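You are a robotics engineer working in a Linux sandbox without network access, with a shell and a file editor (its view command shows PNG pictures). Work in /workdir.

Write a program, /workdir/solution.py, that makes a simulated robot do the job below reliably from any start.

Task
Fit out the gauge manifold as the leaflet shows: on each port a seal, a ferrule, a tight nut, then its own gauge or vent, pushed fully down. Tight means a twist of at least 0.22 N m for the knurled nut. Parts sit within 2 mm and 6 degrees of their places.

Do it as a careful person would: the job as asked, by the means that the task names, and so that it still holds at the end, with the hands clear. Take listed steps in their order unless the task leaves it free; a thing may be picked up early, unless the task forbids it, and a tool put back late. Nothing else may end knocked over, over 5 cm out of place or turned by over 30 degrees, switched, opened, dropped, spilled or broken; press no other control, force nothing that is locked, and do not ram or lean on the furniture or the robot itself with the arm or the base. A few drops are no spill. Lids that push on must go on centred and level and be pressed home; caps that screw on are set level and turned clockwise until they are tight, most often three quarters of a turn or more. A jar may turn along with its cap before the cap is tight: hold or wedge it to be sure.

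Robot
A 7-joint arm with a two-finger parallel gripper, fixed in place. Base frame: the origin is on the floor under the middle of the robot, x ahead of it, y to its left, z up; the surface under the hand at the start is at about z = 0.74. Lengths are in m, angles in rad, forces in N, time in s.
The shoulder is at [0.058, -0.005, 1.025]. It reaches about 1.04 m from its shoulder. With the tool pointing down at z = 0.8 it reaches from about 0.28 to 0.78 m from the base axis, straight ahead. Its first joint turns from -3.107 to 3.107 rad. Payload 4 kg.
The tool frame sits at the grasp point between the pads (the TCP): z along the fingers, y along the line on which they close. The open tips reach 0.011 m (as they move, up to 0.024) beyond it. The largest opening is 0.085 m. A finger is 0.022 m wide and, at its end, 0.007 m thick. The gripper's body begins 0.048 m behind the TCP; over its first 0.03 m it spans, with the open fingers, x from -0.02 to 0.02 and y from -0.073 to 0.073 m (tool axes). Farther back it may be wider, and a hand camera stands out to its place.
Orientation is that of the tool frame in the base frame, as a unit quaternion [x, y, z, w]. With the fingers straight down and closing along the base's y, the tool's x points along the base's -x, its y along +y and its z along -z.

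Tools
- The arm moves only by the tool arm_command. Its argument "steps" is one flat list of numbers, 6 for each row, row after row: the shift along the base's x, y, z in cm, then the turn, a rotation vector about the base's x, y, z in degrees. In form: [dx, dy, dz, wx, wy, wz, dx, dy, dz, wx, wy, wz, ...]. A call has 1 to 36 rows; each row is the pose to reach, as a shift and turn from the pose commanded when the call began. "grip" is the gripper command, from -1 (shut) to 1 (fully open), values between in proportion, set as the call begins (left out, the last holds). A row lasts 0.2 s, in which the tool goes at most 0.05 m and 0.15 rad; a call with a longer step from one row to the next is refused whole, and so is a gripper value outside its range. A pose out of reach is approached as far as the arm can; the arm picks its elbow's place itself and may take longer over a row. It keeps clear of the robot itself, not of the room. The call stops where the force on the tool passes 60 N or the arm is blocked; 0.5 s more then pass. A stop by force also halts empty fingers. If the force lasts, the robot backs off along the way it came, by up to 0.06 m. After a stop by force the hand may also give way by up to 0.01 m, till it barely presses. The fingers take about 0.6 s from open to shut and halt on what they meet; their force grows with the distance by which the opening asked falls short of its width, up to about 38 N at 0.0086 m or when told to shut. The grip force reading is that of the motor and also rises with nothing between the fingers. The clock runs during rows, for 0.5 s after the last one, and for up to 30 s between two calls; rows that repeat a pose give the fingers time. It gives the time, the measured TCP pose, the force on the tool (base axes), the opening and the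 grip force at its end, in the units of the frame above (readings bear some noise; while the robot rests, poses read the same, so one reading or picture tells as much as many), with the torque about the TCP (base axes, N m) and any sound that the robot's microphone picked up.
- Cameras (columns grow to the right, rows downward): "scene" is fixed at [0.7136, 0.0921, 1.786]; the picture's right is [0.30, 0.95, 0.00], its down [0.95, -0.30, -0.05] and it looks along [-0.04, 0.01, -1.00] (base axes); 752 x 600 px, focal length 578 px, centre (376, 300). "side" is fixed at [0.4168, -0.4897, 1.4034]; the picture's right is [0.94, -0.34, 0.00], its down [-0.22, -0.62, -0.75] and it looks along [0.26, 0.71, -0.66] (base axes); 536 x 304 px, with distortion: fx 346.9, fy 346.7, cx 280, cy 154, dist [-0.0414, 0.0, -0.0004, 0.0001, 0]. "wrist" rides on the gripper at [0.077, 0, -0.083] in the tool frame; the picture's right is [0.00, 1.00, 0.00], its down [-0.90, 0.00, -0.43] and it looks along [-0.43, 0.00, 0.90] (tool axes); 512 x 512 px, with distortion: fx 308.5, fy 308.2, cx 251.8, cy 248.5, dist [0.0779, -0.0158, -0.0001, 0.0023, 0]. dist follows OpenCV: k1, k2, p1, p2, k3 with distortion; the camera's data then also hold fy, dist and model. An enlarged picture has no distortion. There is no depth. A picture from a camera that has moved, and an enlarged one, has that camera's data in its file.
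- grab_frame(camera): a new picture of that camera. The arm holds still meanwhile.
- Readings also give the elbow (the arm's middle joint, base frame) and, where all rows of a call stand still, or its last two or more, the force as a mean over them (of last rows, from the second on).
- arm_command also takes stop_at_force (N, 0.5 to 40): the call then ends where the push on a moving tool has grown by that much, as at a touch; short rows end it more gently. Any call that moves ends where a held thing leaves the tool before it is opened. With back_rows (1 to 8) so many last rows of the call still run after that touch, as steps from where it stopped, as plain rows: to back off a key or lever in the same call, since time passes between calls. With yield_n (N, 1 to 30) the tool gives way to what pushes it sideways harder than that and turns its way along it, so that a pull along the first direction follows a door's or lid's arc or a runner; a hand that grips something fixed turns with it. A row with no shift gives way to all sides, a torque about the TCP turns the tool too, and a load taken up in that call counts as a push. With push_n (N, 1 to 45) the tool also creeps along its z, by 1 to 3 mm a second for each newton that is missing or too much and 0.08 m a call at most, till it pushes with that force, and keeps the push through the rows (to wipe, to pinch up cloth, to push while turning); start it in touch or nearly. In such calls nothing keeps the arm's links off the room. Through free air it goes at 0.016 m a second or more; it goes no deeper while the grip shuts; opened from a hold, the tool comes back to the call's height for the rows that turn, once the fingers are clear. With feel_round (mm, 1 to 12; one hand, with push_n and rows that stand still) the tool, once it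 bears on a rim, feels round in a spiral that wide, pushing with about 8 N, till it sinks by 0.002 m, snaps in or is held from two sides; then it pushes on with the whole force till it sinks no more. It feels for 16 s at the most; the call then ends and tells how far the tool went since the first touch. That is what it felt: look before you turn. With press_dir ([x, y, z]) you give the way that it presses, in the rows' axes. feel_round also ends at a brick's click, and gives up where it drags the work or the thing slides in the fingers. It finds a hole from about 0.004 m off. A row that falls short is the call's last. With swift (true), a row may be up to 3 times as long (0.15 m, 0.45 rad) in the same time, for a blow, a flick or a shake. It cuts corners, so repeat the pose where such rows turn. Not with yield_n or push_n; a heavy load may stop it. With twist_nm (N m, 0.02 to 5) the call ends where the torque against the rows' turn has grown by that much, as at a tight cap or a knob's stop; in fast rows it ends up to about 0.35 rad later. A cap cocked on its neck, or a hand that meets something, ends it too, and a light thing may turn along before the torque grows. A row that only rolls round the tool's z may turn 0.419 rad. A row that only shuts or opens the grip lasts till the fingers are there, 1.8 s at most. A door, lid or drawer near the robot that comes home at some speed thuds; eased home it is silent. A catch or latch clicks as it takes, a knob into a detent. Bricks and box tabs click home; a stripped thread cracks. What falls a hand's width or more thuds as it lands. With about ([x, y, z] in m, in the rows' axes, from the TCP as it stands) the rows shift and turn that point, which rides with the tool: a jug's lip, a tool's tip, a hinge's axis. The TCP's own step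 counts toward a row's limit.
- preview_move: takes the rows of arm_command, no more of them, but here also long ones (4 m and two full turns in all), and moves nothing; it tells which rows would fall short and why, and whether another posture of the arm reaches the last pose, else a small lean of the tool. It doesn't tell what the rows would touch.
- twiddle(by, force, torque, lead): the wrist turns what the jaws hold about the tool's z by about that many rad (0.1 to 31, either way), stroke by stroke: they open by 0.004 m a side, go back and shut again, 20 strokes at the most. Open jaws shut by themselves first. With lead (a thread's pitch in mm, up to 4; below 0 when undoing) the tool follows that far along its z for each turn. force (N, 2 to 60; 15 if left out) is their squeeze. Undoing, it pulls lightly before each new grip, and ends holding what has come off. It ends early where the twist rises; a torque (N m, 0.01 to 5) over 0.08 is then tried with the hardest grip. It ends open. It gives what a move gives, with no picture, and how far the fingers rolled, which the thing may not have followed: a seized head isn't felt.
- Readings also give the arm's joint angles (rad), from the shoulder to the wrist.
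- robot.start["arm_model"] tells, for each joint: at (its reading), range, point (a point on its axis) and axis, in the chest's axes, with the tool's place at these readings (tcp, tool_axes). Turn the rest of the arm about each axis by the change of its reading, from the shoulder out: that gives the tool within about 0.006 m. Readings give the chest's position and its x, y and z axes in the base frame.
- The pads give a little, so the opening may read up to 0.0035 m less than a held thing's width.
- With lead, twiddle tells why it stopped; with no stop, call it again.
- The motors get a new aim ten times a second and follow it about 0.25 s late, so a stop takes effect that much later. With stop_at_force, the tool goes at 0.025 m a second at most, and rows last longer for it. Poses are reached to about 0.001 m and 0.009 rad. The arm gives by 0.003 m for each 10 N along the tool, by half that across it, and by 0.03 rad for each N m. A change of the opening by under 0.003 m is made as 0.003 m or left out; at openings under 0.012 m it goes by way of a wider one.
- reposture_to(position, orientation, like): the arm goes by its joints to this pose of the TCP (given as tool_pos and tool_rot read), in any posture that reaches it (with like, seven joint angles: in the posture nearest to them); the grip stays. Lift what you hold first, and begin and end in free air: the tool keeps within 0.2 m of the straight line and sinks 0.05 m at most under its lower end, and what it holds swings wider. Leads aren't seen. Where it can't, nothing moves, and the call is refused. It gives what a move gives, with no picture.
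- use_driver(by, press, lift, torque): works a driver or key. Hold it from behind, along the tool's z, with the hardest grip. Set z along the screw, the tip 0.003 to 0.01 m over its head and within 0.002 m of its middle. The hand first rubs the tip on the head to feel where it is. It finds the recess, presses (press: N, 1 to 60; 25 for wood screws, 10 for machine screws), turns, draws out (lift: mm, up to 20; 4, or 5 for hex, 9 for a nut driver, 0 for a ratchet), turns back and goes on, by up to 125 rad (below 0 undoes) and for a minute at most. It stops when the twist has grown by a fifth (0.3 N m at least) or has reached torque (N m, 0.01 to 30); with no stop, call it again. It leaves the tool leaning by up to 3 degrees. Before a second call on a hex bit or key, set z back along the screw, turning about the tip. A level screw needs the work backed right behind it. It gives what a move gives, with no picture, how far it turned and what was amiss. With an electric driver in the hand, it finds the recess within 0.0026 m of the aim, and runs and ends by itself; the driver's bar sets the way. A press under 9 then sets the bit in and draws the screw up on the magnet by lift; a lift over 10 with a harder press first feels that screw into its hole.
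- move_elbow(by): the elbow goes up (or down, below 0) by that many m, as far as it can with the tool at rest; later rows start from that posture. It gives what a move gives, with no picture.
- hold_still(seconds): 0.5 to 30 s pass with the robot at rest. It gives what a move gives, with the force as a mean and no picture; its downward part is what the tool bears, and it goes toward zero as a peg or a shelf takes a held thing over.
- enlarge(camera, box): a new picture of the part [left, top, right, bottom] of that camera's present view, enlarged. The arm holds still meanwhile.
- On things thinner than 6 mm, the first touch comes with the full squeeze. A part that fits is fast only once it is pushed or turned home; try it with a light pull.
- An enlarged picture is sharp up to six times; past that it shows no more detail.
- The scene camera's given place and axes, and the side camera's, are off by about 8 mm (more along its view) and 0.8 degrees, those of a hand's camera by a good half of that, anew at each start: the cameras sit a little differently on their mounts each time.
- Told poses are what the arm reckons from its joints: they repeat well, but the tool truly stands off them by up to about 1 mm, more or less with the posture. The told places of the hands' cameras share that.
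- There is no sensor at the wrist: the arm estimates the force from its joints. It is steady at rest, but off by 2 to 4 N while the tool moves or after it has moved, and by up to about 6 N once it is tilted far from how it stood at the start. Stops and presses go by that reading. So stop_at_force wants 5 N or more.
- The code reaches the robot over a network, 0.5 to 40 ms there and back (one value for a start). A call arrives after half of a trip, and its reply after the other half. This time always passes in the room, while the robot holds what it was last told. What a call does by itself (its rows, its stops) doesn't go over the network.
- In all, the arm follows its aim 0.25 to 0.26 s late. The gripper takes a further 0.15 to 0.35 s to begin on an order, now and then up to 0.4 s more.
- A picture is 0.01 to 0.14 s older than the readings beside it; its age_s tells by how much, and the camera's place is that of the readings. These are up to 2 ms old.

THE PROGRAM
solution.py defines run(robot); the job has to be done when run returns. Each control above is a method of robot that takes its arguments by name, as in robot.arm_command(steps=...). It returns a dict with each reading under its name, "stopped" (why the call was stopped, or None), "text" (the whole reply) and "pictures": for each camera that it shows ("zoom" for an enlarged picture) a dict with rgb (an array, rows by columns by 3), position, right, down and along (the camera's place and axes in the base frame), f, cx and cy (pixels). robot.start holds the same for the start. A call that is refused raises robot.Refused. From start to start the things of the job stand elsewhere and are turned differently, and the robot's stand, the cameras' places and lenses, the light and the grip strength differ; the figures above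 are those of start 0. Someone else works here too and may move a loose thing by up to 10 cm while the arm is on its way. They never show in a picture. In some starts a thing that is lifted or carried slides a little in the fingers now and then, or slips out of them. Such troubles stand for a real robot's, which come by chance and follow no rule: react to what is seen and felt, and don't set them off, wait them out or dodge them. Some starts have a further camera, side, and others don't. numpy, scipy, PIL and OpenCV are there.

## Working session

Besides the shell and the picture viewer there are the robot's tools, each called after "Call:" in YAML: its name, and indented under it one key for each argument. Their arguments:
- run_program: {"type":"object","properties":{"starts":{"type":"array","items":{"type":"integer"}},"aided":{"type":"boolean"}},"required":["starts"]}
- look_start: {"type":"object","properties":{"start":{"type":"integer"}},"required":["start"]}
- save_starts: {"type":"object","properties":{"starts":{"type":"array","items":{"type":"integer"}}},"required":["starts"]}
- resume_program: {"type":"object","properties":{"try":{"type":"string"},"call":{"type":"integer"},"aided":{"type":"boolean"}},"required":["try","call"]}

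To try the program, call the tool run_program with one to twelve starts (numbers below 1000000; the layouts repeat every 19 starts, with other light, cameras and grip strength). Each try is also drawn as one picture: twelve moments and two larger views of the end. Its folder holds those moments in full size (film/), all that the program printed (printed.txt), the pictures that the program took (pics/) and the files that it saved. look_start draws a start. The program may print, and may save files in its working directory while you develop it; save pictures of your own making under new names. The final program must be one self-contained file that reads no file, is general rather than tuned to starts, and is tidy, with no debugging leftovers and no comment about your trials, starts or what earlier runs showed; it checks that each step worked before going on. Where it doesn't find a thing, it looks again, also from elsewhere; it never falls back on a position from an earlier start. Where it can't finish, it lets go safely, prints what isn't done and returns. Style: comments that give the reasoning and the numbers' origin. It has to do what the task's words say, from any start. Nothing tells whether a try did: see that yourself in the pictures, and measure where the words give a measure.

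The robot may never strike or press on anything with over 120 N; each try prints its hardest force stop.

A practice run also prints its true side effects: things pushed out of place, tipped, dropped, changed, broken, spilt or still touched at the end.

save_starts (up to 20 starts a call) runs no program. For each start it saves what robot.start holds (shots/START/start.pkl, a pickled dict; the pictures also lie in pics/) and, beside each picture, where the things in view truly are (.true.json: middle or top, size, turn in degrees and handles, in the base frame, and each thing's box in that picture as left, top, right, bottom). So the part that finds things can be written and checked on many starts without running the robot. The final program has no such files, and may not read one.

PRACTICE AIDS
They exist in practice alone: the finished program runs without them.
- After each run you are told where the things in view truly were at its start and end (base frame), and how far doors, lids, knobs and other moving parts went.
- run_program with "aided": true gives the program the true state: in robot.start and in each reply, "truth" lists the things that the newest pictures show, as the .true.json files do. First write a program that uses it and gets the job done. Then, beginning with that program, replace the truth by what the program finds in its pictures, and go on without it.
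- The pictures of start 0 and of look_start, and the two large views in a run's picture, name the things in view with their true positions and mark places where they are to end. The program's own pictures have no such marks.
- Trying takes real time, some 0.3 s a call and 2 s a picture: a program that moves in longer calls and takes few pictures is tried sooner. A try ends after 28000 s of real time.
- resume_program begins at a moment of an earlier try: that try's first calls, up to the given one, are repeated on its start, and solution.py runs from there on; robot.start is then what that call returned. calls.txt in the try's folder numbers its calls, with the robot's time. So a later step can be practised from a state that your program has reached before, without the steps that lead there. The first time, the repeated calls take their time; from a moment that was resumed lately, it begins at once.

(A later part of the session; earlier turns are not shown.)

```bash
cd /workdir; cat dev/src/b_vision.py
```

```text
# ------------------------------------------------------------------------------------ vision

MAT_RGB = np.array([68, 130, 142])   # the teal mat in plain light; it serves as the grey card
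CLEAR = 1.5                          # edge scores: 2.5 to 6 on a part, under 1 beside it


class View:
    """A picture and its camera. `mount` corrects the camera's told place: a shift and a turn in
    its own axes. `gain` carries a colour balance over to a picture that shows little mat."""

    def __init__(self, picture, mount=np.zeros(6), gain=None):
        self.f = picture["f"]
        self.centre = np.array([picture["cx"], picture["cy"]]) - 0.5
        self.rgb = np.ascontiguousarray(picture["rgb"])
        u, _, vt = np.linalg.svd(np.array([picture["right"], picture["down"], picture["along"]]).T)
        self.told = Pose(np.array(picture["position"]), u @ vt)
        self.camera = self.told * Pose(mount[:3], turn(mount[3:]))
        self.unseen = np.zeros(self.rgb.shape[:2], np.uint8)
        self.gain = self.balance() if gain is None else gain
        self.shares = {}

    def pixels(self, points):
        q = self.camera.local(points)
        return self.centre + self.f * q[..., :2] / np.maximum(q[..., 2:], MM)

    def on_plane(self, pixel, z):
        ray = self.camera.R @ np.append((np.asarray(pixel) - self.centre) / self.f, 1)
        return self.camera.p + ray * (z - self.camera.p[2]) / min(ray[2], -1e-6)

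    def sample(self, image, points, beyond=0):
        at = self.pixels(points).astype(np.float32)
        rows = at.reshape(-1, at.shape[-2], 2)
        values = cv2.remap(image, rows, None, cv2.INTER_LINEAR, borderValue=beyond)
        return values.reshape(at.shape[:-1] + image.shape[2:])

    def cover(self, corners):
        """Marks what lies behind the convex body with these corners as unseen."""
        at = np.clip(self.pixels(corners), -2e4, 2e4).astype(np.int32)
        cv2.fillConvexPoly(self.unseen, cv2.convexHull(at), 1)
        self.shares.clear()

    def sees(self, points):
        return self.sample(self.unseen, np.atleast_2d(points), beyond=1) == 0

    def balance(self):
        h, s, v = cv2.split(cv2.cvtColor(self.rgb.astype(np.float32), cv2.COLOR_RGB2HSV))
        mat = (h > 165) & (h < 205) & (s > 0.3) & (v > 60)
        return MAT_RGB / np.median(self.rgb[mat], 0) if mat.mean() > 0.02 else np.ones(3)

    @cached_property
    def even(self):
        return cv2.GaussianBlur((self.rgb * self.gain).astype(np.float32), (0, 0), 0.6)

    @cached_property
    def colours(self):
        """The colour class of each pixel, by hue (degrees), saturation and brightness."""
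        h, s, v = cv2.split(cv2.cvtColor(self.even, cv2.COLOR_RGB2HSV))
        tinted = (s > 0.3) & (s * v > 20)
        return np.select([tinted & ((h < 14) | (h > 340)), tinted & (h > 22) & (h < 68),
                          tinted & (h > 95) & (h < 168), tinted & (h >= 168) & (h < 207),
                          tinted & (h >= 207) & (h < 245), tinted, v > 118],
                         [RED, YELLOW, GREEN, MAT, BLUE, OTHER, WHITE], DARK).astype(np.uint8)

    def share(self, colour, points):
        """How far the picture has this colour at each point, from 0 to 1."""
        if colour not in self.shares:
            mask = (self.colours == colour) & (self.unseen == 0)
            self.shares[colour] = cv2.GaussianBlur(mask.astype(np.float32), (0, 0), 1.0)
        return self.sample(self.shares[colour], points)

    def blobs(self, colour, z, least):
        """Middles, on the plane at z, of patches of this colour of at least that area (m^2)."""
        mask = ((self.colours == colour) & (self.unseen == 0)).astype(np.uint8)
        _, _, stats, middles = cv2.connectedComponentsWithStats(mask)
        found = []
        for area, middle in zip(stats[1:, cv2.CC_STAT_AREA], middles[1:]):
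            at = self.on_plane(middle, z)
            if area > 8 and least < area * (self.camera.local(at)[2] / self.f) ** 2 < 0.005:
                found.append(at)
        return found

    @cached_property
    def slopes(self):
        """Squared slopes (xx, xy, yy) summed over the colours, so that any contrast is an edge."""
        smooth = cv2.GaussianBlur(self.rgb.astype(np.float32), (0, 0), 1.2)
        gy, gx = np.gradient(smooth, axis=(0, 1))
        return np.stack([(gx * gx).sum(2), (gx * gy).sum(2), (gy * gy).sum(2)], 2)


def best_fit(score, points, pose, pivot, ways, finest=1 / 8):
    """Moves `points` of a body at `pose` to where `score` is highest; gives that pose and score.

    `ways` lists (shift, turn about pivot, count): a step and how many of them are tried either
    way. The best of that grid is then polished with ever smaller steps."""
    steps = np.array([np.append(shift, rotvec) for shift, rotvec, _ in ways])
    arms = (pose(points) - pivot).astype(np.float32)

    def best_of(trials):
        scores = []
        for chunk in np.array_split(trials @ steps, 1 + len(trials) * len(points) // 300000):
            turned = arms @ turn(chunk[:, 3:]).transpose(0, 2, 1)
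            scores.append(score(turned + pivot + chunk[:, None, :3]))
        scores = np.concatenate(scores)
        return trials[scores.argmax()], scores.max()

    x, value = best_of(lattice(*[range(-count, count + 1) for _, _, count in ways]))
    around, size = lattice(*[(0, -1, 1)] * len(ways)), 0.5
    for _ in range(40):
        better, value = best_of(x + size * around)
        size /= 2 if np.array_equal(better, x) else 1
        x = better
        if size < finest:
            break
    return pose.turned((x @ steps)[3:], pivot).shifted((x @ steps)[:3]), value


def slide(direction, step, count):
    return direction * step, np.zeros(3), count


def swing(axis, step, count):
    return np.zeros(3), axis * step, count


def fit_colours(views, pattern, pose, pivot, ways):
    """Fits a pattern, a list of (points, colour, weight); the score is a mean over the views."""
    ends = np.cumsum([len(points) for points, _, _ in pattern])

    def score(trials):
        groups = np.split(trials, ends[:-1], axis=1)
        return sum(weight * view.share(colour, group).mean(1) for view in views
                   for group, (_, colour, weight) in zip(groups, pattern)) / len(views)

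    return best_fit(score, np.vstack([points for points, _, _ in pattern]), pose, pivot, ways)


def fit_edges(view, edges, pose, pivot, ways):
    """Fits edges, given as points and directions. An edge scores by the root of the slope across
    it less that along it: strong contrasts don't dominate, and texture counts for nothing."""
    points, directions = edges
    seen = view.sees(pose(points))
    if seen.sum() < 30:
        return pose, 0.0
    points, directions = points[seen], directions[seen]
    tx, ty = unit(view.pixels(pose(points + directions * MM)) - view.pixels(pose(points))).T
    across = np.stack([ty * ty, -2 * tx * ty, tx * tx], 1).astype(np.float32)
    along = np.stack([tx * tx, 2 * tx * ty, ty * ty], 1).astype(np.float32)

    def score(trials):
        slopes = view.sample(view.slopes, trials)
        root = [np.sqrt(np.sqrt(np.abs(np.einsum("knc,nc->kn", slopes, w)))) for w in (across, along)]
        return (root[0] - root[1]).mean(1)

    return best_fit(score, points, pose, pivot, ways, finest=1 / 32)


def fit_shape(view, shape, pose, ways, stretch=1.0):
    """Fits a part's edges; which of them show is settled anew once it is nearly found."""
    for these in (ways, [(shift, rotvec, 1) for shift, rotvec, _ in ways]):
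        points, directions = shape.edges(pose.local(view.camera.p) / stretch)
        pose, score = fit_edges(view, (points * stretch, directions * stretch), pose, pose(points.mean(0)), these)
    return pose, score


def sight_lines(view, point):
    """Two directions across the line of sight to a point, and the one along it."""
    ray = unit(point - view.camera.p)
    up = unit(np.cross(view.camera.R[:, 0], ray))
    return np.cross(ray, up), up, ray


def sideways(step, count):
    return [slide(EAST, step, count), slide(NORTH, step, count)]


def frame_points(half_x, half_y, z, step=8):
    """Points round a rectangle; the arguments are in mm."""
    xs, ys = (np.linspace(-h, h, 2 + int(2 * h / step)) for h in (half_x, half_y))
    return np.vstack([lattice(xs, [-half_y, half_y], [z]), lattice([-half_x, half_x], ys, [z])]) * MM


def on_leaflet(points):
    return points[:, :1] * EAST + points[:, 1:2] * LEAFLET_SLOPE + 0.15 * LEAFLET_SLOPE


# Each pattern has its colour just inside the body's rim, and lacks it just outside.
MANIFOLD_LOOK = [(frame_points(151, 19, 56), WHITE, 1), (frame_points(159, 27, 56), WHITE, -1),
                 (lattice([-179, -173], [-10, 0, 10], [52]) * MM, YELLOW, 0.3),
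                 (lattice([-110, -88, 88, 110], [-58, -45, 45, 58], [6]) * MM, DARK, 0.3)]
RACK_LOOK = [(frame_points(61, 61, 30, 12), DARK, 0.5), (frame_points(25, 25, 30, 12), DARK, 0.5),
             (frame_points(69, 69, 30, 12), DARK, -0.6), (frame_points(85, 85, 0, 16), MAT, 0.3)]
BOARD_LOOK = [(frame_points(51, 51, 3, 12), WHITE, 0.6), (frame_points(10, 10, 3), WHITE, 0.4),
              (frame_points(59, 59, 3, 12), WHITE, -0.6), (frame_points(66, 66, 0, 16), MAT, 0.3)]
LEAFLET_LOOK = [(on_leaflet(frame_points(208, 146, 0, 16)), WHITE, 0.5),
                (on_leaflet(frame_points(218, 156, 0, 16)), WHITE, -0.3),
                (on_leaflet(lattice([-260, -240, -225, -216, 216, 225, 240, 260],
                                    [-140, -110, -80, -50], [0]) * MM), WHITE, -0.3),
                (on_leaflet(lattice(np.linspace(-200, 200, 21), [-144, -130], [0]) * MM), WHITE, 0.5),
                (lattice(np.linspace(-200, 200, 21), [-5, -15], [0]) * MM, MAT, 0.4)]


def on_table(step, count, turn_step, turn_count):
    return sideways(step, count) + [swing(UP, turn_step, turn_count)]


def find_manifold(view, table):
    """Tries the bar at every heading from each yellow patch that could be its end cap."""
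    fits = [fit_colours([view], MANIFOLD_LOOK, Pose.level(cap - END_CAP), cap,
                        on_table(5 * MM, 1, 3 * DEG, 60))
            for cap in view.blobs(YELLOW, table + END_CAP[2], 100e-6) if 0.25 < gap(cap, 0) < 1.1]
    pose, score = max(fits, key=lambda fit: fit[1], default=(None, 0))
    return pose if score > 0.85 else None


def find_square(views, look, near):
    """The rack or the seals' board, within 0.2 m of `near`."""
    pose, score = fit_colours(views, look, near, near.p, on_table(12 * MM, 17, 15 * DEG, 3))
    return fit_colours(views, look, pose, pose.p, on_table(3 * MM, 2, 3 * DEG, 3))


def fit_ridges(view, board):
    """The board is square; only the edges of its ridges tell which way round it lies."""
    points = lattice(np.linspace(-44, 44, 45), [-35.5, -24.5, 24.5, 35.5], [RIDGE_TOP / MM]) * MM
    fits = [fit_edges(view, (points, np.tile(EAST, (len(points), 1))), board.turned(UP * quarter, board.p),
                      board.p, on_table(MM, 4, 1.5 * DEG, 3)) for quarter in (0, np.pi / 2)]
    log('ridges', [(round(p.yaw / DEG), round(float(s), 2)) for p, s in fits]) #DEV
    return max(fits, key=lambda fit: fit[1])[0]


def follow_square(view, look, pose):
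    """Where the rack or the board is now. It is sought anew only if its old place is in view and bare."""
    if view.share(MAT, pose(frame_points(45, 45, 0))).mean() < 0.1:
        nearby, score = fit_colours([view], look, pose, pose.p, on_table(3 * MM, 2, 3 * DEG, 1))
        return nearby if score > 1 and gap(nearby.p, pose.p) > 3 * MM else pose
    moved, score = find_square([view], look, pose)
    return moved if score > 0.8 else pose


def find_leaflet(views, near):
    return fit_colours(views, LEAFLET_LOOK, near, near.p, on_table(14 * MM, 12, 4 * DEG, 9))


def ring_contrast(view, shape):
    """An image in which this kind of ring is brighter than its hole and than its surroundings,
    and the difference that counts as full."""
    r, g, b = cv2.split(view.even)
    if shape is FERRULE:
        return (r + g) / 2 - b, 45
    if shape is NUT:
        return np.minimum(r, b), 45
    return -(g + b) / 2, 35


def find_rings(view, shape, foot_z, around, reach, least):
    """Level rings within `reach` of `around`, as (score, foot), the best first. The score is the
    share of 16 spokes along which the ring stands out, so a partly hidden one still counts."""
    step = 1.25 * MM
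    count = int(reach / step) + 24
    ticks = np.arange(-count, count + 1) * step
    plane = lattice(around[0] + ticks, around[1] + ticks, [foot_z + shape.height])
    plane = plane.reshape(len(ticks), len(ticks), 3)
    image, full = ring_contrast(view, shape)
    flat = view.sample(np.where(view.unseen > 0, np.float32("nan"), image), plane, beyond=np.nan)
    inner, outer = shape.outline[:, 0].min(), shape.radius

    def at(offset):
        i, j = 24 + np.round(offset[:2] / step).astype(int)
        return flat[i:i + len(ticks) - 48, j:j + len(ticks) - 48]

    score = 0
    for spoke in circle(1, n=16):
        beside = np.maximum(at(spoke * (inner - 3.5 * MM)), at(spoke * (outer + 3.5 * MM)))
        score = score + np.nan_to_num(np.clip((at(spoke * (inner + outer) / 2) - beside) / full, -0.5, 1.5))
    score = cv2.GaussianBlur(score / 16, (0, 0), 0.7)
    found = []
    while score.max() > least and len(found) < 8:
        i, j = np.unravel_index(score.argmax(), score.shape)
        found.append((score[i, j], plane[i + 24, j + 24] - UP * shape.height))
        cv2.circle(score, (int(j), int(i)), int(1.6 * outer / step), 0, -1)
    return found


def gauge_look(shape, pose, camera):
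    """The colour pattern of a gauge: its faces, and a rim round them that lacks its colours. Small
    faces weigh by the root of their size, as it is they that tell standing from lying."""
    eye, up = pose.local(camera), pose.R[2]
    faces, rim = {}, []
    for (r0, z0), (r1, z1), finish in shape.stretches():
        length = np.hypot(r1 - r0, z1 - z0)
        count = max(1, round(length / (4 * MM)))
        for share in (np.arange(count) + 0.5) / count if finish != OTHER else ():
            r = r0 + share * (r1 - r0)
            ring = circle(r, z0 + share * (z1 - z0), max(5, int(1.5 * r / MM)))
            normal = (unit(ring * [1, 1, 0]) * (z1 - z0) - UP * (r1 - r0)) / length
            sight = unit(eye - ring)
            facing = np.sum(normal * sight, 1)
            shows = (facing > 0.35) & ~shape.hides(ring, eye)
            if finish in SHINE:
                shows &= (2 * facing[:, None] * normal - sight) @ up > 0.4
            else:
                rim += [ring + 3.5 * MM * normal, ring + 7 * MM * normal]
            faces.setdefault(SHINE.get(finish, finish), []).extend(ring[shows])
    faces = {colour: np.array(points) for colour, points in faces.items() if len(points) > 2}
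    rim = np.vstack(rim)
    rim = rim[~shape.hides(rim, eye) & ~shape.hides(rim, 2 * rim - eye)]
    rim = rim[::1 + len(rim) // 120]
    total = sum(np.sqrt(len(points)) for points in faces.values())
    return ([(points[::1 + len(points) // 90], colour, np.sqrt(len(points)) / total) for colour, points in faces.items()]
            + [(rim, colour, -1.0) for colour in {PAINT[shape], max(faces, key=lambda c: len(faces[c]))}])


def resting(shape, middle, table, lying_towards=None):
    """The pose of a gauge whose head is over `middle`: on its stem, or with its head that way."""
    if lying_towards is None:
        return Pose.level([middle[0], middle[1], table])
    # The vent's knob is too short to lie on, so it rests on knob and stem, head 6 degrees up.
    pitch = 84 * DEG if shape is VENT else 90 * DEG
    R = turn(UP * lying_towards) @ turn(NORTH * pitch)
    return Pose(np.append(middle[:2], table + shape.radius) - R[:, 2] * shape.grip_at, R)


def fit_gauge(view, shape, pose, step, count):
    ways = sideways(step, count) if pose.axis[2] > 0.7 else on_table(step, count, 8 * DEG, 1)
    return fit_colours([view], gauge_look(shape, pose, view.camera.p), pose, pose(UP * shape.grip_at), ways)


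def find_gauge(view, shape, table, allowed):
    """Tries the gauge standing and lying at each patch of its colour; gives (pose, score)."""
    fits = []
    for colour in (PAINT[shape], DARK) if shape is THERMOCOUPLE else (PAINT[shape],):
        for head in view.blobs(colour, table + shape.grip_at, 150e-6):
            if allowed(head):
                fits.append(fit_gauge(view, shape, resting(shape, head, table), 4 * MM, 5))
    for head in view.blobs(PAINT[shape], table + shape.radius, 300e-6):
        if allowed(head):
            fits += [fit_gauge(view, shape, resting(shape, head, table, towards), 5 * MM, 3)
                     for towards in np.arange(12) * 30 * DEG]
    pose, score = max(fits, key=lambda fit: fit[1], default=(None, 0))
    # Of a gauge that is cut by the picture's edge, one can't tell whether it stands or lies.
    if score < 0.3 or view.sees(part_corners(shape, pose)).mean() < 0.85:
        return None, 0
    return fit_gauge(view, shape, pose, 2 * MM, 1)



def find_on_port(view, shape, home):
    """The pose of such a part on the port, at or near `home`, or None. The rims of a port pass for
    a part's edges, so its colour has to show first; a nut is known by hiding the brass."""
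    if shape in GAUGES:   # one that has caught on the seal stands 14 mm high
        pose, score = fit_gauge(view, shape, home.shifted(UP * 7 * MM), 2 * MM, 3)
        log('colour', score) #DEV
        return fit_shape(view, shape, pose, sideways(0.8 * MM, 4) + [slide(UP, 2 * MM, 4)])[0] if score > 0.5 else None
    if shape is NUT:
        pose, score = fit_shape(view, shape, home, sideways(0.6 * MM, 14))
        brass = view.share(YELLOW, pose(circle(12.5 * MM, NUT.height))).mean()
        return pose if score > CLEAR and brass < 0.2 else None
    rings = find_rings(view, shape, home.p[2], home.p, 0.016, 0.6)
    return fit_shape(view, shape, Pose.level(rings[0][1]), sideways(0.4 * MM, 4))[0] if rings else None
```

```bash
cd /workdir; cat dev/src/d_arm.py dev/src/e_plan.py
```

```text
# --------------------------------------------------------------------------------------- arm

# From the arm's model: the shoulder on the first joint's axis, the two links, and the hand.
SHOULDER = np.array([0.06, 0.0, 1.025])
UPPER_ARM, FOREARM, HAND = 0.421, 0.314, 0.31
STRETCH = 0.722                # shoulder to wrist; 0.735 would be a straight elbow
FULL_OPENING = 0.085
CAMERA = np.array([0.077, 0.0, -0.083])
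CAMERA_AXIS = np.array([-0.43, 0.0, 0.903])
FINGERS_DOWN = np.diag([1.0, -1.0, -1.0])


def attitude(yaw, tilt=0.0, lean=0.0):
    """Tool axes. `yaw` is the heading of the camera's side, `tilt` swings the fingers from
    straight down towards that side, and `lean` swings them along the line on which they close."""
    return Rotation.from_euler("ZYX", [yaw, -tilt, lean]).as_matrix() @ FINGERS_DOWN


def angles_of(R):
    return np.arctan2(R[1, 0], R[0, 0]), np.arcsin(np.clip(R[2, 0], -1, 1)), np.arctan2(-R[2, 1], -R[2, 2])


def bearing(point):
    return heading(point - SHOULDER)


def joints_for(pose):
    """Joint angles with the elbow straight over the line from shoulder to wrist, or None."""
    wrist = pose.p - HAND * pose.axis - SHOULDER
    length, out = np.linalg.norm(wrist), np.hypot(*wrist[:2])
    if not 0.28 < length <= STRETCH or out < 0.2:
        return None
    lift = np.arctan2(out, wrist[2]) - np.arccos((UPPER_ARM**2 + length**2 - FOREARM**2) / (2 * UPPER_ARM * length))
    bend = np.arccos((length**2 - UPPER_ARM**2 - FOREARM**2) / (2 * UPPER_ARM * FOREARM))
    M = (turn(UP * heading(wrist)) @ turn(NORTH * (lift + bend))).T @ pose.R
    side = 1 if M[0, 2] >= 0 else -1
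    roll, pitch = np.arctan2(side * M[1, 2], side * M[0, 2]), side * np.arccos(np.clip(M[2, 2], -1, 1))
    spin = wrap(np.arctan2(side * M[2, 1], -side * M[2, 0]) - np.pi)
    if abs(pitch) > 1.95 or abs(spin) > 2.85:   # the joints end at 2.04 and 3.05
        return None
    return [heading(wrist), lift, 0.0, bend, -roll, pitch, -spin]


def tip_length(width):
    """How far the tips stand beyond the TCP. The fingers swing on 57.5 mm links, and a touch on
    the table at a known opening gave the offset."""
    return np.sqrt(0.0575**2 - (width / 2 - 0.0055) ** 2) - 0.0337


def finger_points(width, side):
    """A finger's pad and its joints in the tool's frame, as two convex bodies."""
    y, tip = width / 2 / MM, tip_length(width) / MM
    across = np.linspace(-11, 11, 5)
    pad = np.vstack([lattice(across, [y, y + 7], [tip]), lattice(across, [y + 13], tip - np.arange(6, 37, 6)),
                     lattice([-11, 11], [y], tip - np.arange(6, 37, 6))])
    joints = np.vstack([lattice([-14, 0, 14], [y + out], [tip - back])
                        for out, back in ((2, 38), (12, 37), (22, 38), (32, 47), (32, 58), (2, 58))])
    return pad * [1, side, 1] * MM, joints * [1, side, 1] * MM


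def hand_spheres(width):
    """The whole hand as spheres in the tool's frame, measured in pictures of it."""
    links = np.vstack([lattice([-20, 20], [-y, y], [-z]) for y, z in
                       ((7, 48), (21, 48), (35, 44), (50, 48), (62, 54), (72, 62))]) * MM
    points = np.vstack([*finger_points(width, 1), *finger_points(width, -1), links])
    bulk = np.array([(0, 0, -z, 39) for z in range(112, 290, 25)]          # body and wrist
                    + [(0, 0, -310, 56), (0, -52, -82, 22), (0, 52, -82, 22)]
                    + [(80, 0, -100, 25), (50, 0, -115, 17), (52, -24, -152, 31), (52, 24, -152, 31)]) * MM  # cameras
    return np.vstack([points, bulk[:, :3]]), np.append(np.zeros(len(points)), bulk[:, 3])


def between(a, b, share):
    """A pose on the way from a to b. The wrist swings round the shoulder, which keeps it within
    reach, and the camera never passes the side of the robot, where the last joint has its stop."""
    def coordinates(pose):
        wrist = pose.p - HAND * pose.axis - SHOULDER
        yaw, tilt, lean = angles_of(pose.R)
        return np.array([heading(wrist), np.hypot(*wrist[:2]), pose.p[2], wrap(yaw - heading(wrist)), tilt, lean])

    swing_angle, out, z, yaw, tilt, lean = (1 - share) * coordinates(a) + share * coordinates(b)
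    R = attitude(swing_angle + yaw, tilt, lean)
    p = SHOULDER + out * np.array([np.cos(swing_angle), np.sin(swing_angle), 0]) + HAND * R[:, 2]
    return Pose(np.array([p[0], p[1], z]), R)


def straight(a, b, share):
    rotvec = Rotation.from_matrix(b.R @ a.R.T).as_rotvec()
    return Pose(a.p + share * (b.p - a.p), turn(share * rotvec) @ a.R)


def rows_between(a, b, way, step=0.04):
    """Poses from a to b, at most `step` and 0.125 rad apart, with a gentle start and end."""
    shares = np.linspace(0, 1, 25)
    poses = [way(a, b, share) for share in shares]
    rows = np.cumsum([0] + [max(np.linalg.norm(q.p - p.p) / step, 1e-6,
                                Rotation.from_matrix(q.R @ p.R.T).magnitude() / 0.125)
                            for p, q in zip(poses, poses[1:])])
    count = int(np.ceil(rows[-1]))
    paces = np.ones(count) if count < 2 else np.array([0.4, *np.ones(count - 1), 0.6 if count > 2 else 0.7])
    return [way(a, b, share) for share in np.interp(np.cumsum(paces) / paces.sum() * rows[-1], rows, shares)]


class Arm:
    """The robot's calls in terms of poses; keeps the latest readings and the camera's correction."""

    def __init__(self, robot):
        self.robot = robot
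        self.mount = np.zeros(6)
        self.gain = None
        self.note(robot.start)

    def note(self, reply, aim=None):
        """Rows count from the commanded pose, which the measured one trails by up to 1.5 mm for a
        while. So the aim is kept, and only eased towards the reading, lest an offset persist."""
        self.reply = reply
        self.pose = Pose(np.array(reply["tool_pos"]), Rotation.from_quat(reply["tool_rot"]).as_matrix())
        self.width = reply["width"]
        self.joints = np.array(reply["joint angles"])
        kept = aim and not reply["stopped"] and np.linalg.norm(aim.p - self.pose.p) < 6 * MM
        self.aim = straight(aim, self.pose, 0.2) if kept else self.pose
        return reply["stopped"]

    def steps(self, poses):
        return [float(x) for pose in poses for x in
                (*(pose.p - self.aim.p) * 100,
                 *Rotation.from_matrix(pose.R @ self.aim.R.T).as_rotvec(degrees=True))]

    def follow(self, poses, **options):
        """Runs through the poses and rests at the last; gives the reason if it was stopped."""
        poses = poses + poses[-1:]
        for first in range(0, len(poses), 36):
            rows = poses[first:first + 36]
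            stopped = self.note(self.robot.arm_command(steps=self.steps(rows), **options), rows[-1])
            if stopped:
                return stopped

    def feel_round(self, reach, force):
        """Feels in a spiral for the hole under the held part, and pushes it in."""
        return self.note(self.robot.arm_command(steps=[0] * 12, feel_round=reach / MM, push_n=force, press_dir=[0, 0, -1]))

    def move(self, goal, step=0.04, **options):
        return self.follow(rows_between(self.pose, goal, straight, step), **options)

    @staticmethod
    def grip_value(width):
        return float(np.clip(2 * width / FULL_OPENING - 1, -1, 1))

    def grip(self, width):
        """Drives the fingers to this opening; gives the opening that they reach."""
        self.note(self.robot.arm_command(steps=[0] * 6, grip=self.grip_value(width)), self.aim)
        return self.width

    def reposture(self, pose):
        self.note(self.robot.reposture_to(position=pose.p.tolist(), like=[float(q) for q in joints_for(pose)],
                                          orientation=Rotation.from_matrix(pose.R).as_quat().tolist()))

    def look(self, at=None, half=None):
        """The hand camera's whole view, or the square of that half-width about a point."""
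        u, v, size = 256, 256, 256
        if at is not None:
            seen = self.pose.local(at) - CAMERA
            depth = max(seen @ CAMERA_AXIS, 0.03)
            size = np.clip(308.5 * half / depth, 43, 256)   # sharp up to six times
            u = np.clip(252 + 308.5 * seen[1] / depth, size, 512 - size)
            v = np.clip(248 + 308.5 * (seen @ np.cross(CAMERA_AXIS, NORTH)) / depth, size, 512 - size)
        left, top = int(u - size), int(v - size)
        reply = self.robot.enlarge(camera="wrist", box=[left, top, left + int(2 * size), top + int(2 * size)])
        view = View(reply["pictures"]["zoom"], self.mount, None if at is None else self.gain)
        self.gain = view.gain
        for side in (-1, 1):
            for body in finger_points(self.width + 2 * MM, side):
                view.cover(self.pose(body))
        return view


def camera_pose(target, distance, yaw, tilt):
    """The tool's pose that has `target` in the middle of the hand camera's picture."""
    R = attitude(yaw, tilt)
    return Pose(target - R @ (CAMERA + distance * CAMERA_AXIS), R)



# ---------------------------------------------------------------------------------- planning

CRUISE = 0.125                 # over the table; the tallest loose gauge stands 0.110
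TILTS = np.array([0, 10, 20, -10, 30, -20, 40, -30, 50, 58, -40, 65, 72, -50, -58, 90, -90]) * DEG
SPINS = np.arange(36) * 10 * DEG
STROKE_STEP = 5                # degrees


def shut_width(shape):
    """The opening with the part in the fingers. The rubber seal holds only as a slim oval."""
    return 12.8 * MM if shape is SEAL else 2 * shape.radius


def open_width(shape):
    return 2 * shape.radius + (8 if shape in RINGS else 16) * MM


def straight_rise(shape):
    """How far the hand goes straight up or down at a part: a gauge's stem is 35 mm in its port."""
    return (22 if shape in RINGS else 45) * MM


def hold_for(shape, tilt, higher=0.0):
    """The tool's pose in the part's frame, closing along its y."""
    R, tip = attitude(0, tilt), tip_length(shut_width(shape))
    if shape in GAUGES:   # 9 mm of pad beyond the axis leave the tips clear of the table under a lying one
        return Pose(UP * shape.grip_at - R[:, 2] * (tip - 9 * MM), R)
    # The pads' lowest corner stays over the port's rim, which the ferrule enters by 3 mm. The seal
    # slips out unless they reach down to its foot. Tilted, the corner moves in on the part's axis,
    # so that the pads still bear from 1.5 mm over it.
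    low = {SEAL: -2.2 if 0 < abs(tilt) < 35 * DEG else -0.6, FERRULE: 4, NUT: 3}[shape] * MM + higher
    slope, side = max(np.tan(abs(tilt)), 0.01), -1 if tilt < 0 else 1
    behind = np.clip(1.5 * (1 / slope - slope), -5, 11 * np.cos(tilt)) * MM
    return Pose(np.array([-side * behind, 0, low]) - R @ [-side * 11 * MM, 0, tip], R)


def loaded(width, shape=None, hold=None):
    """The hand's spheres together with points on what it holds."""
    points, radii = hand_spheres(width)
    load = np.empty((0, 3)) if shape is None else part_corners(shape, hold.inverse())
    return np.vstack([points, load]), np.append(radii, np.zeros(len(load)))


def lowest(pose, spheres):
    return (pose(spheres[0])[:, 2] - spheres[1]).min()


def raised(pose, spheres, floor, way=UP):
    """The pose, lifted that way till all is over `floor` and drawn in as far as the reach asks."""
    pose = pose.shifted(way * max(0, floor - lowest(pose, spheres)) / way[2])
    wrist = pose.p - HAND * pose.axis - SHOULDER
    excess = gap(wrist, 0) - np.sqrt(max((STRETCH - 4 * MM) ** 2 - wrist[2] ** 2, 0.1))
    return pose.shifted(-max(excess, 0) * unit(wrist * [1, 1, 0]))


def awkwardness(joints):
    """A cost for postures near the last joint's stop, or near a straight wrist, where the arm
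    swings its elbow about and loses accuracy."""
    return 0.15 * (joints[6] / 1.5) ** 2 + 3 * max(0, 0.55 - abs(joints[5])) + 0.3 * max(0, -joints[5])


@dataclass
class Approach:
    """The way down to a grasp: from `hover` to `above`, and then straight down to `goal`."""
    cost: float
    hover: Pose
    above: Pose
    goal: Pose


def best_approach(bench, shape, at, hold, ignore, start):
    """Spins the hand round a part at `at`; gives the approach with the most room, or None."""
    empty, full = hand_spheres(open_width(shape)), loaded(shut_width(shape), shape, hold)
    on_ridge = shape is SEAL and bench.on_board(at.p) and at.p[2] > bench.table + RIDGE_TOP / 2
    options, paths = [], []
    for spin in SPINS + (bench.board.yaw - at.yaw if on_ridge else 0):
        goal = at * Pose.level(np.zeros(3), spin) * hold
        if goal.axis[2] > -0.25 or abs(goal.R[2, 1]) > 0.1 or lowest(goal, empty) < bench.table - MM:
            continue
        # A seal is best taken across its ridge; any other way, the tips bear on the ridge.
        on_top = on_ridge and abs(goal.R[:, 1] @ bench.board.R[:, 0]) > 0.1
        if on_top and lowest(goal, empty) < at.p[2] - MM:
            continue
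        above = goal.shifted(UP * straight_rise(shape))
        # Rising partly backwards keeps the part in the camera's view.
        hover = raised(above, full, max(bench.table + CRUISE, at.p[2] + 0.06), unit(UP - goal.axis))
        joints = [joints_for(pose) for pose in (goal, above, hover)]
        if all(joints):
            detour = 0.05 * Rotation.from_matrix(hover.R @ start.R.T).magnitude()
            options.append(Approach(max(map(awkwardness, joints)) + detour + 0.7 * on_top, hover, above, goal))
            path = [straight(above, hover, share) for share in np.linspace(0, 1, 5)]
            paths.append([np.vstack([a(empty[0]), b(full[0])]) for a, b in zip([goal] + path, [above] + path)])
    if not options:
        return None
    ignore = [*ignore, bench.board] if on_ridge else ignore
    rooms = bench.clearance(np.array(paths), np.append(empty[1], full[1]), ignore).min(1)
    for option, room in zip(options, rooms):
        option.cost += 3 * max(0, 1 - room / (12 * MM)) ** 2
        option.room = room #DEV
    return min((o for o, room in zip(options, rooms) if room > 0.5 * MM), key=lambda o: o.cost, default=None)


@dataclass
class Plan:
    cost: float
    thing: Thing
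    pick: Approach


def best_plan(bench, things, seat, ignore, start):
    """Which of these things to take, and how, so that it can be set upright at `seat`."""
    best, shape = None, things[0].shape
    # Beside a bracket, a ring can still be taken by its upper part.
    for higher, tilt in lattice({FERRULE: (0, 2.8 * MM), NUT: (0, 4.5 * MM, 10 * MM)}.get(shape, [0]), TILTS):
        cost = abs(tilt) * (1.6 if tilt > 0 else 2.2) + 2.5 * higher / shape.height
        hold = hold_for(shape, tilt, higher)
        for thing in things:
            if best and best.cost < cost:
                break
            pick = best_approach(bench, shape, thing.pose, hold, [thing, *ignore], start)
            if pick is None or (best and best.cost < cost + pick.cost):
                continue
            put = best_approach(bench, shape, seat, hold, [thing, *ignore], pick.goal)
            total = put and cost + pick.cost + put.cost + 0.3 * gap(pick.hover.p, start.p)
            if put and (best is None or total < best.cost):
                best = Plan(total, thing, pick)
                best.put, best.tilt, best.higher = put, tilt, higher #DEV
    return best


def nut_stroke(bench, foot, ignore):
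    """The tool's poses along the longest clockwise stroke for which there is room."""
    points, radii = hand_spheres(open_width(NUT))
    best = []
    for tilt in np.array([0, 8, 16, 25]) * DEG:
        poses = [Pose.level(foot, bearing(foot) + spin) * hold_for(NUT, tilt) for spin in np.arange(120, -121, -STROKE_STEP) * DEG]
        rooms = bench.clearance(np.array([pose(points) for pose in poses]), radii, ignore)
        stroke = []
        for pose, room in zip(poses, rooms):
            stroke = stroke + [pose] if room > 5 * MM and joints_for(pose.shifted(UP * straight_rise(NUT))) else []
            best = max(best, stroke, key=len)
        if len(best) > 18:
            return best
    return best if len(best) > 9 else None
```

```bash
cd /workdir; sed -n 1,270p dev/src/f_job.py
```

```text
# --------------------------------------------------------------------------------------- job

TABLE = 0.74                   # as the task gives it; the calibration refines it
TOUCH = 7                      # N; the force reading is off by up to 4 N in motion
# The height of each part's foot over its port's foot when it is home; the nut's is before it is turned.
SEAT = {SEAL: 13 * MM, FERRULE: 17 * MM, NUT: 17 * MM, **dict.fromkeys(GAUGES, 0.0)}
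SEAL_DROP = 8 * MM             # the seal is let go with the tips just over the rim, and falls in
NUT_HOME = 12 * MM
TIGHTEN = "tightening"
STEPS = [(SEAL, FERRULE, NUT, TIGHTEN, gauge) for gauge in GAUGES]
PITCH = 1.4 * MM
# Twists in N m, as the arm reads them: its noise stays under 0.2, and the pads slip at 0.35 to 0.6.
SNUG, FIRM, TIGHT = 0.3, 0.45, 0.25
# Views for the calibration: the first of two ports, distance, yaw and tilt in degrees.
CALIBRATION_VIEWS = ((2, 0.33, 0, 25), (2, 0.2, 0, 25), (2, 0.2, 90, 20), (1, 0.2, -90, 20), (1, 0.21, -30, 0), (0, 0.2, 0, 40))


class Fitter:
    """Does the job, step by step. `held` is the part in the fingers, `hold` the tool's pose in its frame."""

    def __init__(self, robot):
        self.robot = robot
        self.arm = Arm(robot)
        self.bench = None
        self.held = self.hold = None
        self.done = set()     # (step, port), once it is checked
        self.retreat = None   # while the hand is down at something: the two poses that lead back up

    # ---- getting about

    def spheres(self):
        return loaded(self.arm.width, self.held, self.hold)

    def go_home(self, azimuth):
        """Puts the elbow up, over the table's near edge, with the camera looking straight down."""
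        self.arm.reposture(Pose(np.append(SHOULDER[:2] + 0.45 * turn(UP * azimuth)[:2, 0], 1.1), attitude(azimuth, 25 * DEG)))

    def travel(self, goal, **options):
        """Goes to the goal over the top of everything, as low as leaves 15 mm of room."""
        arm, spheres = self.arm, self.spheres()
        for height in CRUISE + np.array([0, 0.03, 0.06, 0.1, 0.15, 0.2]):
            a, b = (raised(pose, spheres, self.bench.table + height - 2 * MM) for pose in (arm.pose, goal))
            across = [between(a, b, share) for share in np.linspace(0, 1, 30)]
            if (self.bench.clearance(np.array([pose(spheres[0]) for pose in across]), spheres[1]).min() > 15 * MM
                    and min(lowest(pose, spheres) for pose in across) > self.bench.table + CRUISE - 8 * MM):
                break
        else:
            raise Trouble("no free way")
        rows = rows_between(a, b, between)
        if np.linalg.norm(a.p - arm.pose.p) > MM:
            rows = rows_between(arm.pose, a, straight) + rows
        if np.linalg.norm(b.p - goal.p) > MM:
            rows += rows_between(b, goal, straight)
        self.expect_free(arm.follow(rows, **options))
        log('travel', height, 'err', (arm.pose.p - goal.p) * 1000, 'q', arm.joints.round(2), np.array(joints_for(goal) or [0]).round(2)) #DEV

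    @staticmethod
    def expect_free(stopped):
        if stopped:
            raise Trouble(stopped)

    def descend(self, goal, slow=8 * MM, pace=MM, force=TOUCH):
        """Goes straight to the goal, the last stretch at `pace` a row; tells whether it touched."""
        arm = self.arm
        length = max(np.linalg.norm(goal.p - arm.pose.p), MM)
        left = np.append(np.arange(length - 3 * MM, slow, -3 * MM), np.arange(min(slow, length - pace), 0, -pace))
        stopped = arm.follow([straight(goal, arm.pose, rest / length) for rest in left] + [goal], stop_at_force=force)
        log('descend', (arm.pose.p - goal.p) * 1000, np.array(arm.reply['ft_force']), stopped or '') #DEV
        return stopped

    # ---- finding things

    def view_from(self, target, distance, yaw, tilt):
        pose = camera_pose(target, distance, bearing(target) + yaw * DEG, tilt * DEG)
        self.travel(raised(pose, self.spheres(), self.bench.table + CRUISE))

    def find_bench(self):
        """The scene camera tells where to look first; the hand camera has the last word."""
        hint = find_manifold(View(self.robot.start["pictures"]["scene"]), TABLE)
        for azimuth in ([bearing(hint.p)] if hint else []) + list(np.array([0, -40, 40, -80, 80, -20, 20]) * DEG):
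            self.go_home(azimuth)
            manifold = find_manifold(self.arm.look(), TABLE)
            if manifold:
                self.bench = Bench(manifold)
                return
        raise Trouble("the manifold is not to be seen")

    def calibrate(self):
        """Finds the camera's true place on the hand, and the manifold's, from the ports seen from
        several sides. Only bearings count: a ring's size is a poor measure of its distance."""
        shots = []
        for first, distance, yaw, tilt in CALIBRATION_VIEWS:
            rims = np.array(self.bench.ports) + UP * PORT.height
            self.view_from(rims[first:first + 2].mean(0), distance, yaw, tilt)
            shots += [(port, self.arm.look(rims[port], 0.034)) for port in (first, first + 1)]

        def sighting(port, view, x, step, count, depths):
            view.camera = view.told * Pose(x[:3], turn(x[3:6]))
            foot = Pose.level(x[6:9], x[9])(PORT_FEET[port])
            u, v, ray = sight_lines(view, foot + UP * PORT.height)
            ways = [slide(u, step, count), slide(v, step, count), slide(ray, 6 * MM, depths)]
            pose, _ = fit_shape(view, PORT, Pose.level(foot), ways if depths else ways[:2])
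            return port, view.told, view.camera.local(pose(UP * PORT.height)), np.array([u, v])

        def misses(x):   # in units of what is to be expected: 0.2 mm, and the task's 5 mm and 0.5 degrees
            rims = Pose.level(x[6:9], x[9])(PORT_FEET + UP * PORT.height)
            off = [across @ ((told * Pose(x[:3], turn(x[3:6])))(seen) - rims[port]) for port, told, seen, across in sightings]
            return np.concatenate([np.ravel(off) / (0.2 * MM), x[:3] / (5 * MM), x[3:6] / 0.008])

        x = np.concatenate([self.arm.mount, self.bench.manifold.p, [self.bench.manifold.yaw]])
        for search in ((0.6 * MM, 28, 2), (0.3 * MM, 4, 0)):
            sightings = [sighting(port, view, x, *search) for port, view in shots]
            x = least_squares(misses, x, x_scale=MM, loss="soft_l1").x
        log('cal', (x * 1000).round(2), 'miss', (misses(x)[:-6] * 0.2).round(1)) #DEV
        self.arm.mount, self.bench = x[:6], Bench(Pose.level(x[6:9], x[9]))
        return np.median(np.abs(misses(x)[:-6])) < 2

    def survey(self):
        """Looks over the whole mat, for the furniture and the loose parts."""
        bench, views = self.bench, []
        for x, distance, tilt in ((-0.25, 0.46, 36), (0, 0.5, 32), (0.3, 0.46, 36)):
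            self.view_from(bench.manifold([x, 0, 0]), distance, 0, tilt)
            views.append(self.arm.look())
            if x < 0:
                board, score = find_square(views, BOARD_LOOK, bench.manifold * Pose.level([-0.28, 0, 0]))
                bench.board = fit_ridges(self.arm.look(board.p, 0.08), board) if score > 0.5 else None
                log('board', score) #DEV
        rack, score = find_square(views[1:], RACK_LOOK, bench.manifold * Pose.level([0.3, 0, 0]))
        bench.rack = rack if score > 0.4 else None
        log('rack', score, rack.p) #DEV
        leaflet, score = find_leaflet(views, bench.manifold * Pose.level([0, -0.22, 0], np.pi))
        bench.leaflet = leaflet if score > 0.4 else None
        log('leaflet', score, leaflet.p, leaflet.yaw / DEG) #DEV
        for view in views:
            bench.update(view)
        spots = bench.manifold(lattice(np.arange(-0.3, 0.4, 0.02), np.arange(0.08, 0.25, 0.02), [0]))
        bench.spots = np.array([spot for spot in spots if 0.42 < gap(spot, SHOULDER) < 0.68
                                and any(view.share(MAT, spot + circle(0.035)).mean() > 0.9 for view in views)])

    def search(self, shape):
        """Looks for a missing part from one side after another, also behind the manifold."""
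        for x, y, yaw in ((0, -0.06, 0), (-0.25, 0, 0), (0.3, 0, 0), (0, 0.15, 0), (-0.15, -0.1, 60), (0.15, -0.1, -60),
                          (0.45, -0.1, 0), (0.3, 0.2, 0), (-0.3, 0.2, 0), (-0.4, -0.1, 0)):
            self.view_from(self.bench.manifold([x, y, 0]), 0.36, yaw, 22)
            self.bench.update(self.arm.look())
            if self.bench.loose(shape):
                return
        raise Trouble(f"no loose {shape.name} is to be seen")

    # ---- taking a part

    def seat(self, shape, port):
        return Pose.level(self.bench.ports[port] + UP * (SEAT[shape] + SEAL_DROP * (shape is SEAL)))

    def hover_over(self, shape, seat, ignore, near):
        """Goes over the part that is best taken (or the one `near` a point), and looks whether
        all is still as it was. Gives the plan for it."""
        arm, bench = self.arm, self.bench
        for looks in range(6):
            if not bench.loose(shape):
                self.search(shape)
            things = bench.loose(shape)
            if near is not None:
                things = [min(things, key=lambda thing: gap(thing.middle, near))]
            plan = best_plan(bench, things, seat, ignore, arm.pose)
            if plan is None:
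                raise NoRoom(f"there is no room to take the {shape.name}")
            log('plan', shape.name, plan.thing.middle, 'tilt', plan.tilt / DEG, 'higher', plan.higher * 1000, 'room', plan.pick.room * 1000, plan.put.room * 1000, 'cost', plan.cost) #DEV
            if looks and gap(plan.pick.hover.p, arm.pose.p) < 0.03:
                return plan
            self.travel(plan.pick.hover, grip=arm.grip_value(open_width(shape) + 0.02))
            bench.update(arm.look())
        raise Trouble(f"the {shape.name} does not stay where it is seen")

    def measure(self, thing):
        """Measures a loose part closely; one that is not there is struck off."""
        shape = thing.shape
        view = self.arm.look(thing.middle, shape.radius + shape.height / 2 + 0.008)
        ways = sideways(0.5 * MM, 10) if thing.upright else on_table(0.8 * MM, 5, 2 * DEG, 3)
        pose, score = fit_shape(view, shape, thing.pose, ways)
        log('measure', shape.name, pose.p, (pose.p - thing.pose.p) * 1000, score) #DEV
        dbg(view, shape, pose, 1.0, thing.pose) #DEV
        if score < CLEAR:
            self.bench.things.remove(thing)
            raise Trouble(f"the {shape.name} is not where it was seen")
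        thing.pose = pose

    def take(self, shape, seat, ignore=(), near=None):
        """Picks a part up in such a way that it can be set down at `seat`."""
        arm = self.arm
        plan = self.hover_over(shape, seat, ignore, near)
        thing, pick = plan.thing, plan.pick
        hold = thing.pose.inverse() * pick.goal
        self.expect_free(arm.follow(rows_between(arm.pose, pick.hover, between) + rows_between(pick.hover, pick.above, straight, 0.025),
                                    grip=arm.grip_value(open_width(shape))))
        self.retreat = [pick.above, pick.hover]
        self.measure(thing)
        goal = thing.pose * hold
        self.retreat[0] = goal.shifted(UP * straight_rise(shape))
        if self.descend(goal, slow=4 * MM) and arm.pose.p[2] > goal.p[2] + 1.5 * MM:
            raise Trouble(f"the fingers met something on the way to the {shape.name}")
        arm.grip(shut_width(shape) - 9 * MM)   # 9 mm short gives the full force
        log('grip', arm.width, arm.reply['gripper_force'], np.array(arm.reply['ft_force'])) #DEV
        self.held, self.hold = shape, thing.pose.inverse() * arm.pose
        self.bench.things.remove(thing)
        if not self.holding():
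            raise Trouble(f"the fingers missed the {shape.name}")
        self.withdraw()

    def holding(self):
        """The pads give by up to 3.5 mm."""
        return self.held is not None and -4.5 * MM < self.arm.width - shut_width(self.held) < 2.5 * MM

    def withdraw(self):
        """Goes back the way it came down."""
        (above, hover), self.retreat = self.retreat, None
        self.expect_free(self.arm.follow(rows_between(self.arm.pose, above, straight, 0.015)
                                         + rows_between(above, hover, straight, 0.03)))

    def check_hold(self):
        """Measures how the part sits in the fingers: it may have slid, or turned about their line."""
        arm, shape = self.arm, self.held
        if not self.holding():
            raise Trouble(f"the {shape.name} has slipped out")
        part = arm.pose * self.hold.inverse()
        view = arm.look(part(UP * shape.height / 2), shape.radius + shape.height / 2 + 0.01)
        across = arm.pose.R[:, 1]
        ahead = unit(np.cross(across, part.axis))
        part = Pose(part.p - across * (across @ (part.p - arm.pose.p)), np.array([ahead, across, np.cross(ahead, across)]).T)
        _, up, ray = sight_lines(view, part(UP * shape.height))
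        stretch = np.array([1, 0.47, 1]) if shape is SEAL else 1.0
        ways = [slide(up, 0.4 * MM, 18), slide(across, 0.4 * MM, 2), slide(ray, 2 * MM, 3)]
        pose, score = fit_shape(view, shape, part, ways, stretch)
        # Seen along its axis, a part looks much the same when it is pitched; that takes clear proof.
        pitched, better = fit_shape(view, shape, part, ways + [swing(across, 2.5 * DEG, 5)], stretch)
        log('hold', shape.name, 'w', arm.width, (part.local(pose.p) * 1000).round(2), score, '|', (part.local(pitched.p) * 1000).round(2), 'pitch', np.degrees(np.arcsin(pitched.axis @ ahead)), better, 'tilt', angles_of(arm.pose.R)[1] / DEG, true_hold(shape, part)) #DEV
        if better > 1.15 * score:
            pose = pitched
        dbg(view, shape, pose, stretch, part) #DEV
        self.hold = pose.inverse() * arm.pose

    # ---- setting a part down

    def look_over(self, hover):
        """Stands back from a port, so that the camera looks down on it past the fingers."""
        back = hover.shifted(0.04 * unit(np.cross(hover.R[:, 1], UP)))
        self.travel(raised(back, self.spheres(), self.bench.table + CRUISE))

    def port_offset(self, port):
        """Where the port seems to be from here, less where it is: the arm's error in this posture."""
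        arm, fitted = self.arm, self.bench.fitted[port]
        shape = NUT if NUT in fitted else PORT
        known = Pose.level(self.bench.ports[port] + UP * NUT_HOME * (shape is NUT))
        view = arm.look(known(UP * shape.height), 0.03)
        view.cover(part_corners(self.held, arm.pose * self.hold.inverse()))
        if FERRULE in fitted and shape is PORT:
            view.cover(part_corners(FERRULE, self.seat(FERRULE, port)))
        pose, score = fit_shape(view, shape, known, sideways(0.4 * MM, 5))
        log('port', port, shape.name, (pose.p - known.p) * 1000, score) #DEV
        dbg(view, shape, pose, 1.0, known) #DEV
        return pose.p - known.p if score > CLEAR else np.zeros(3)

    def approach(self, seat, ignore):
        approach = best_approach(self.bench, self.held, seat, self.hold, ignore, self.arm.pose)
        if approach is None:
            raise NoRoom(f"there is no room to set the {self.held.name} down")
        return approach
```

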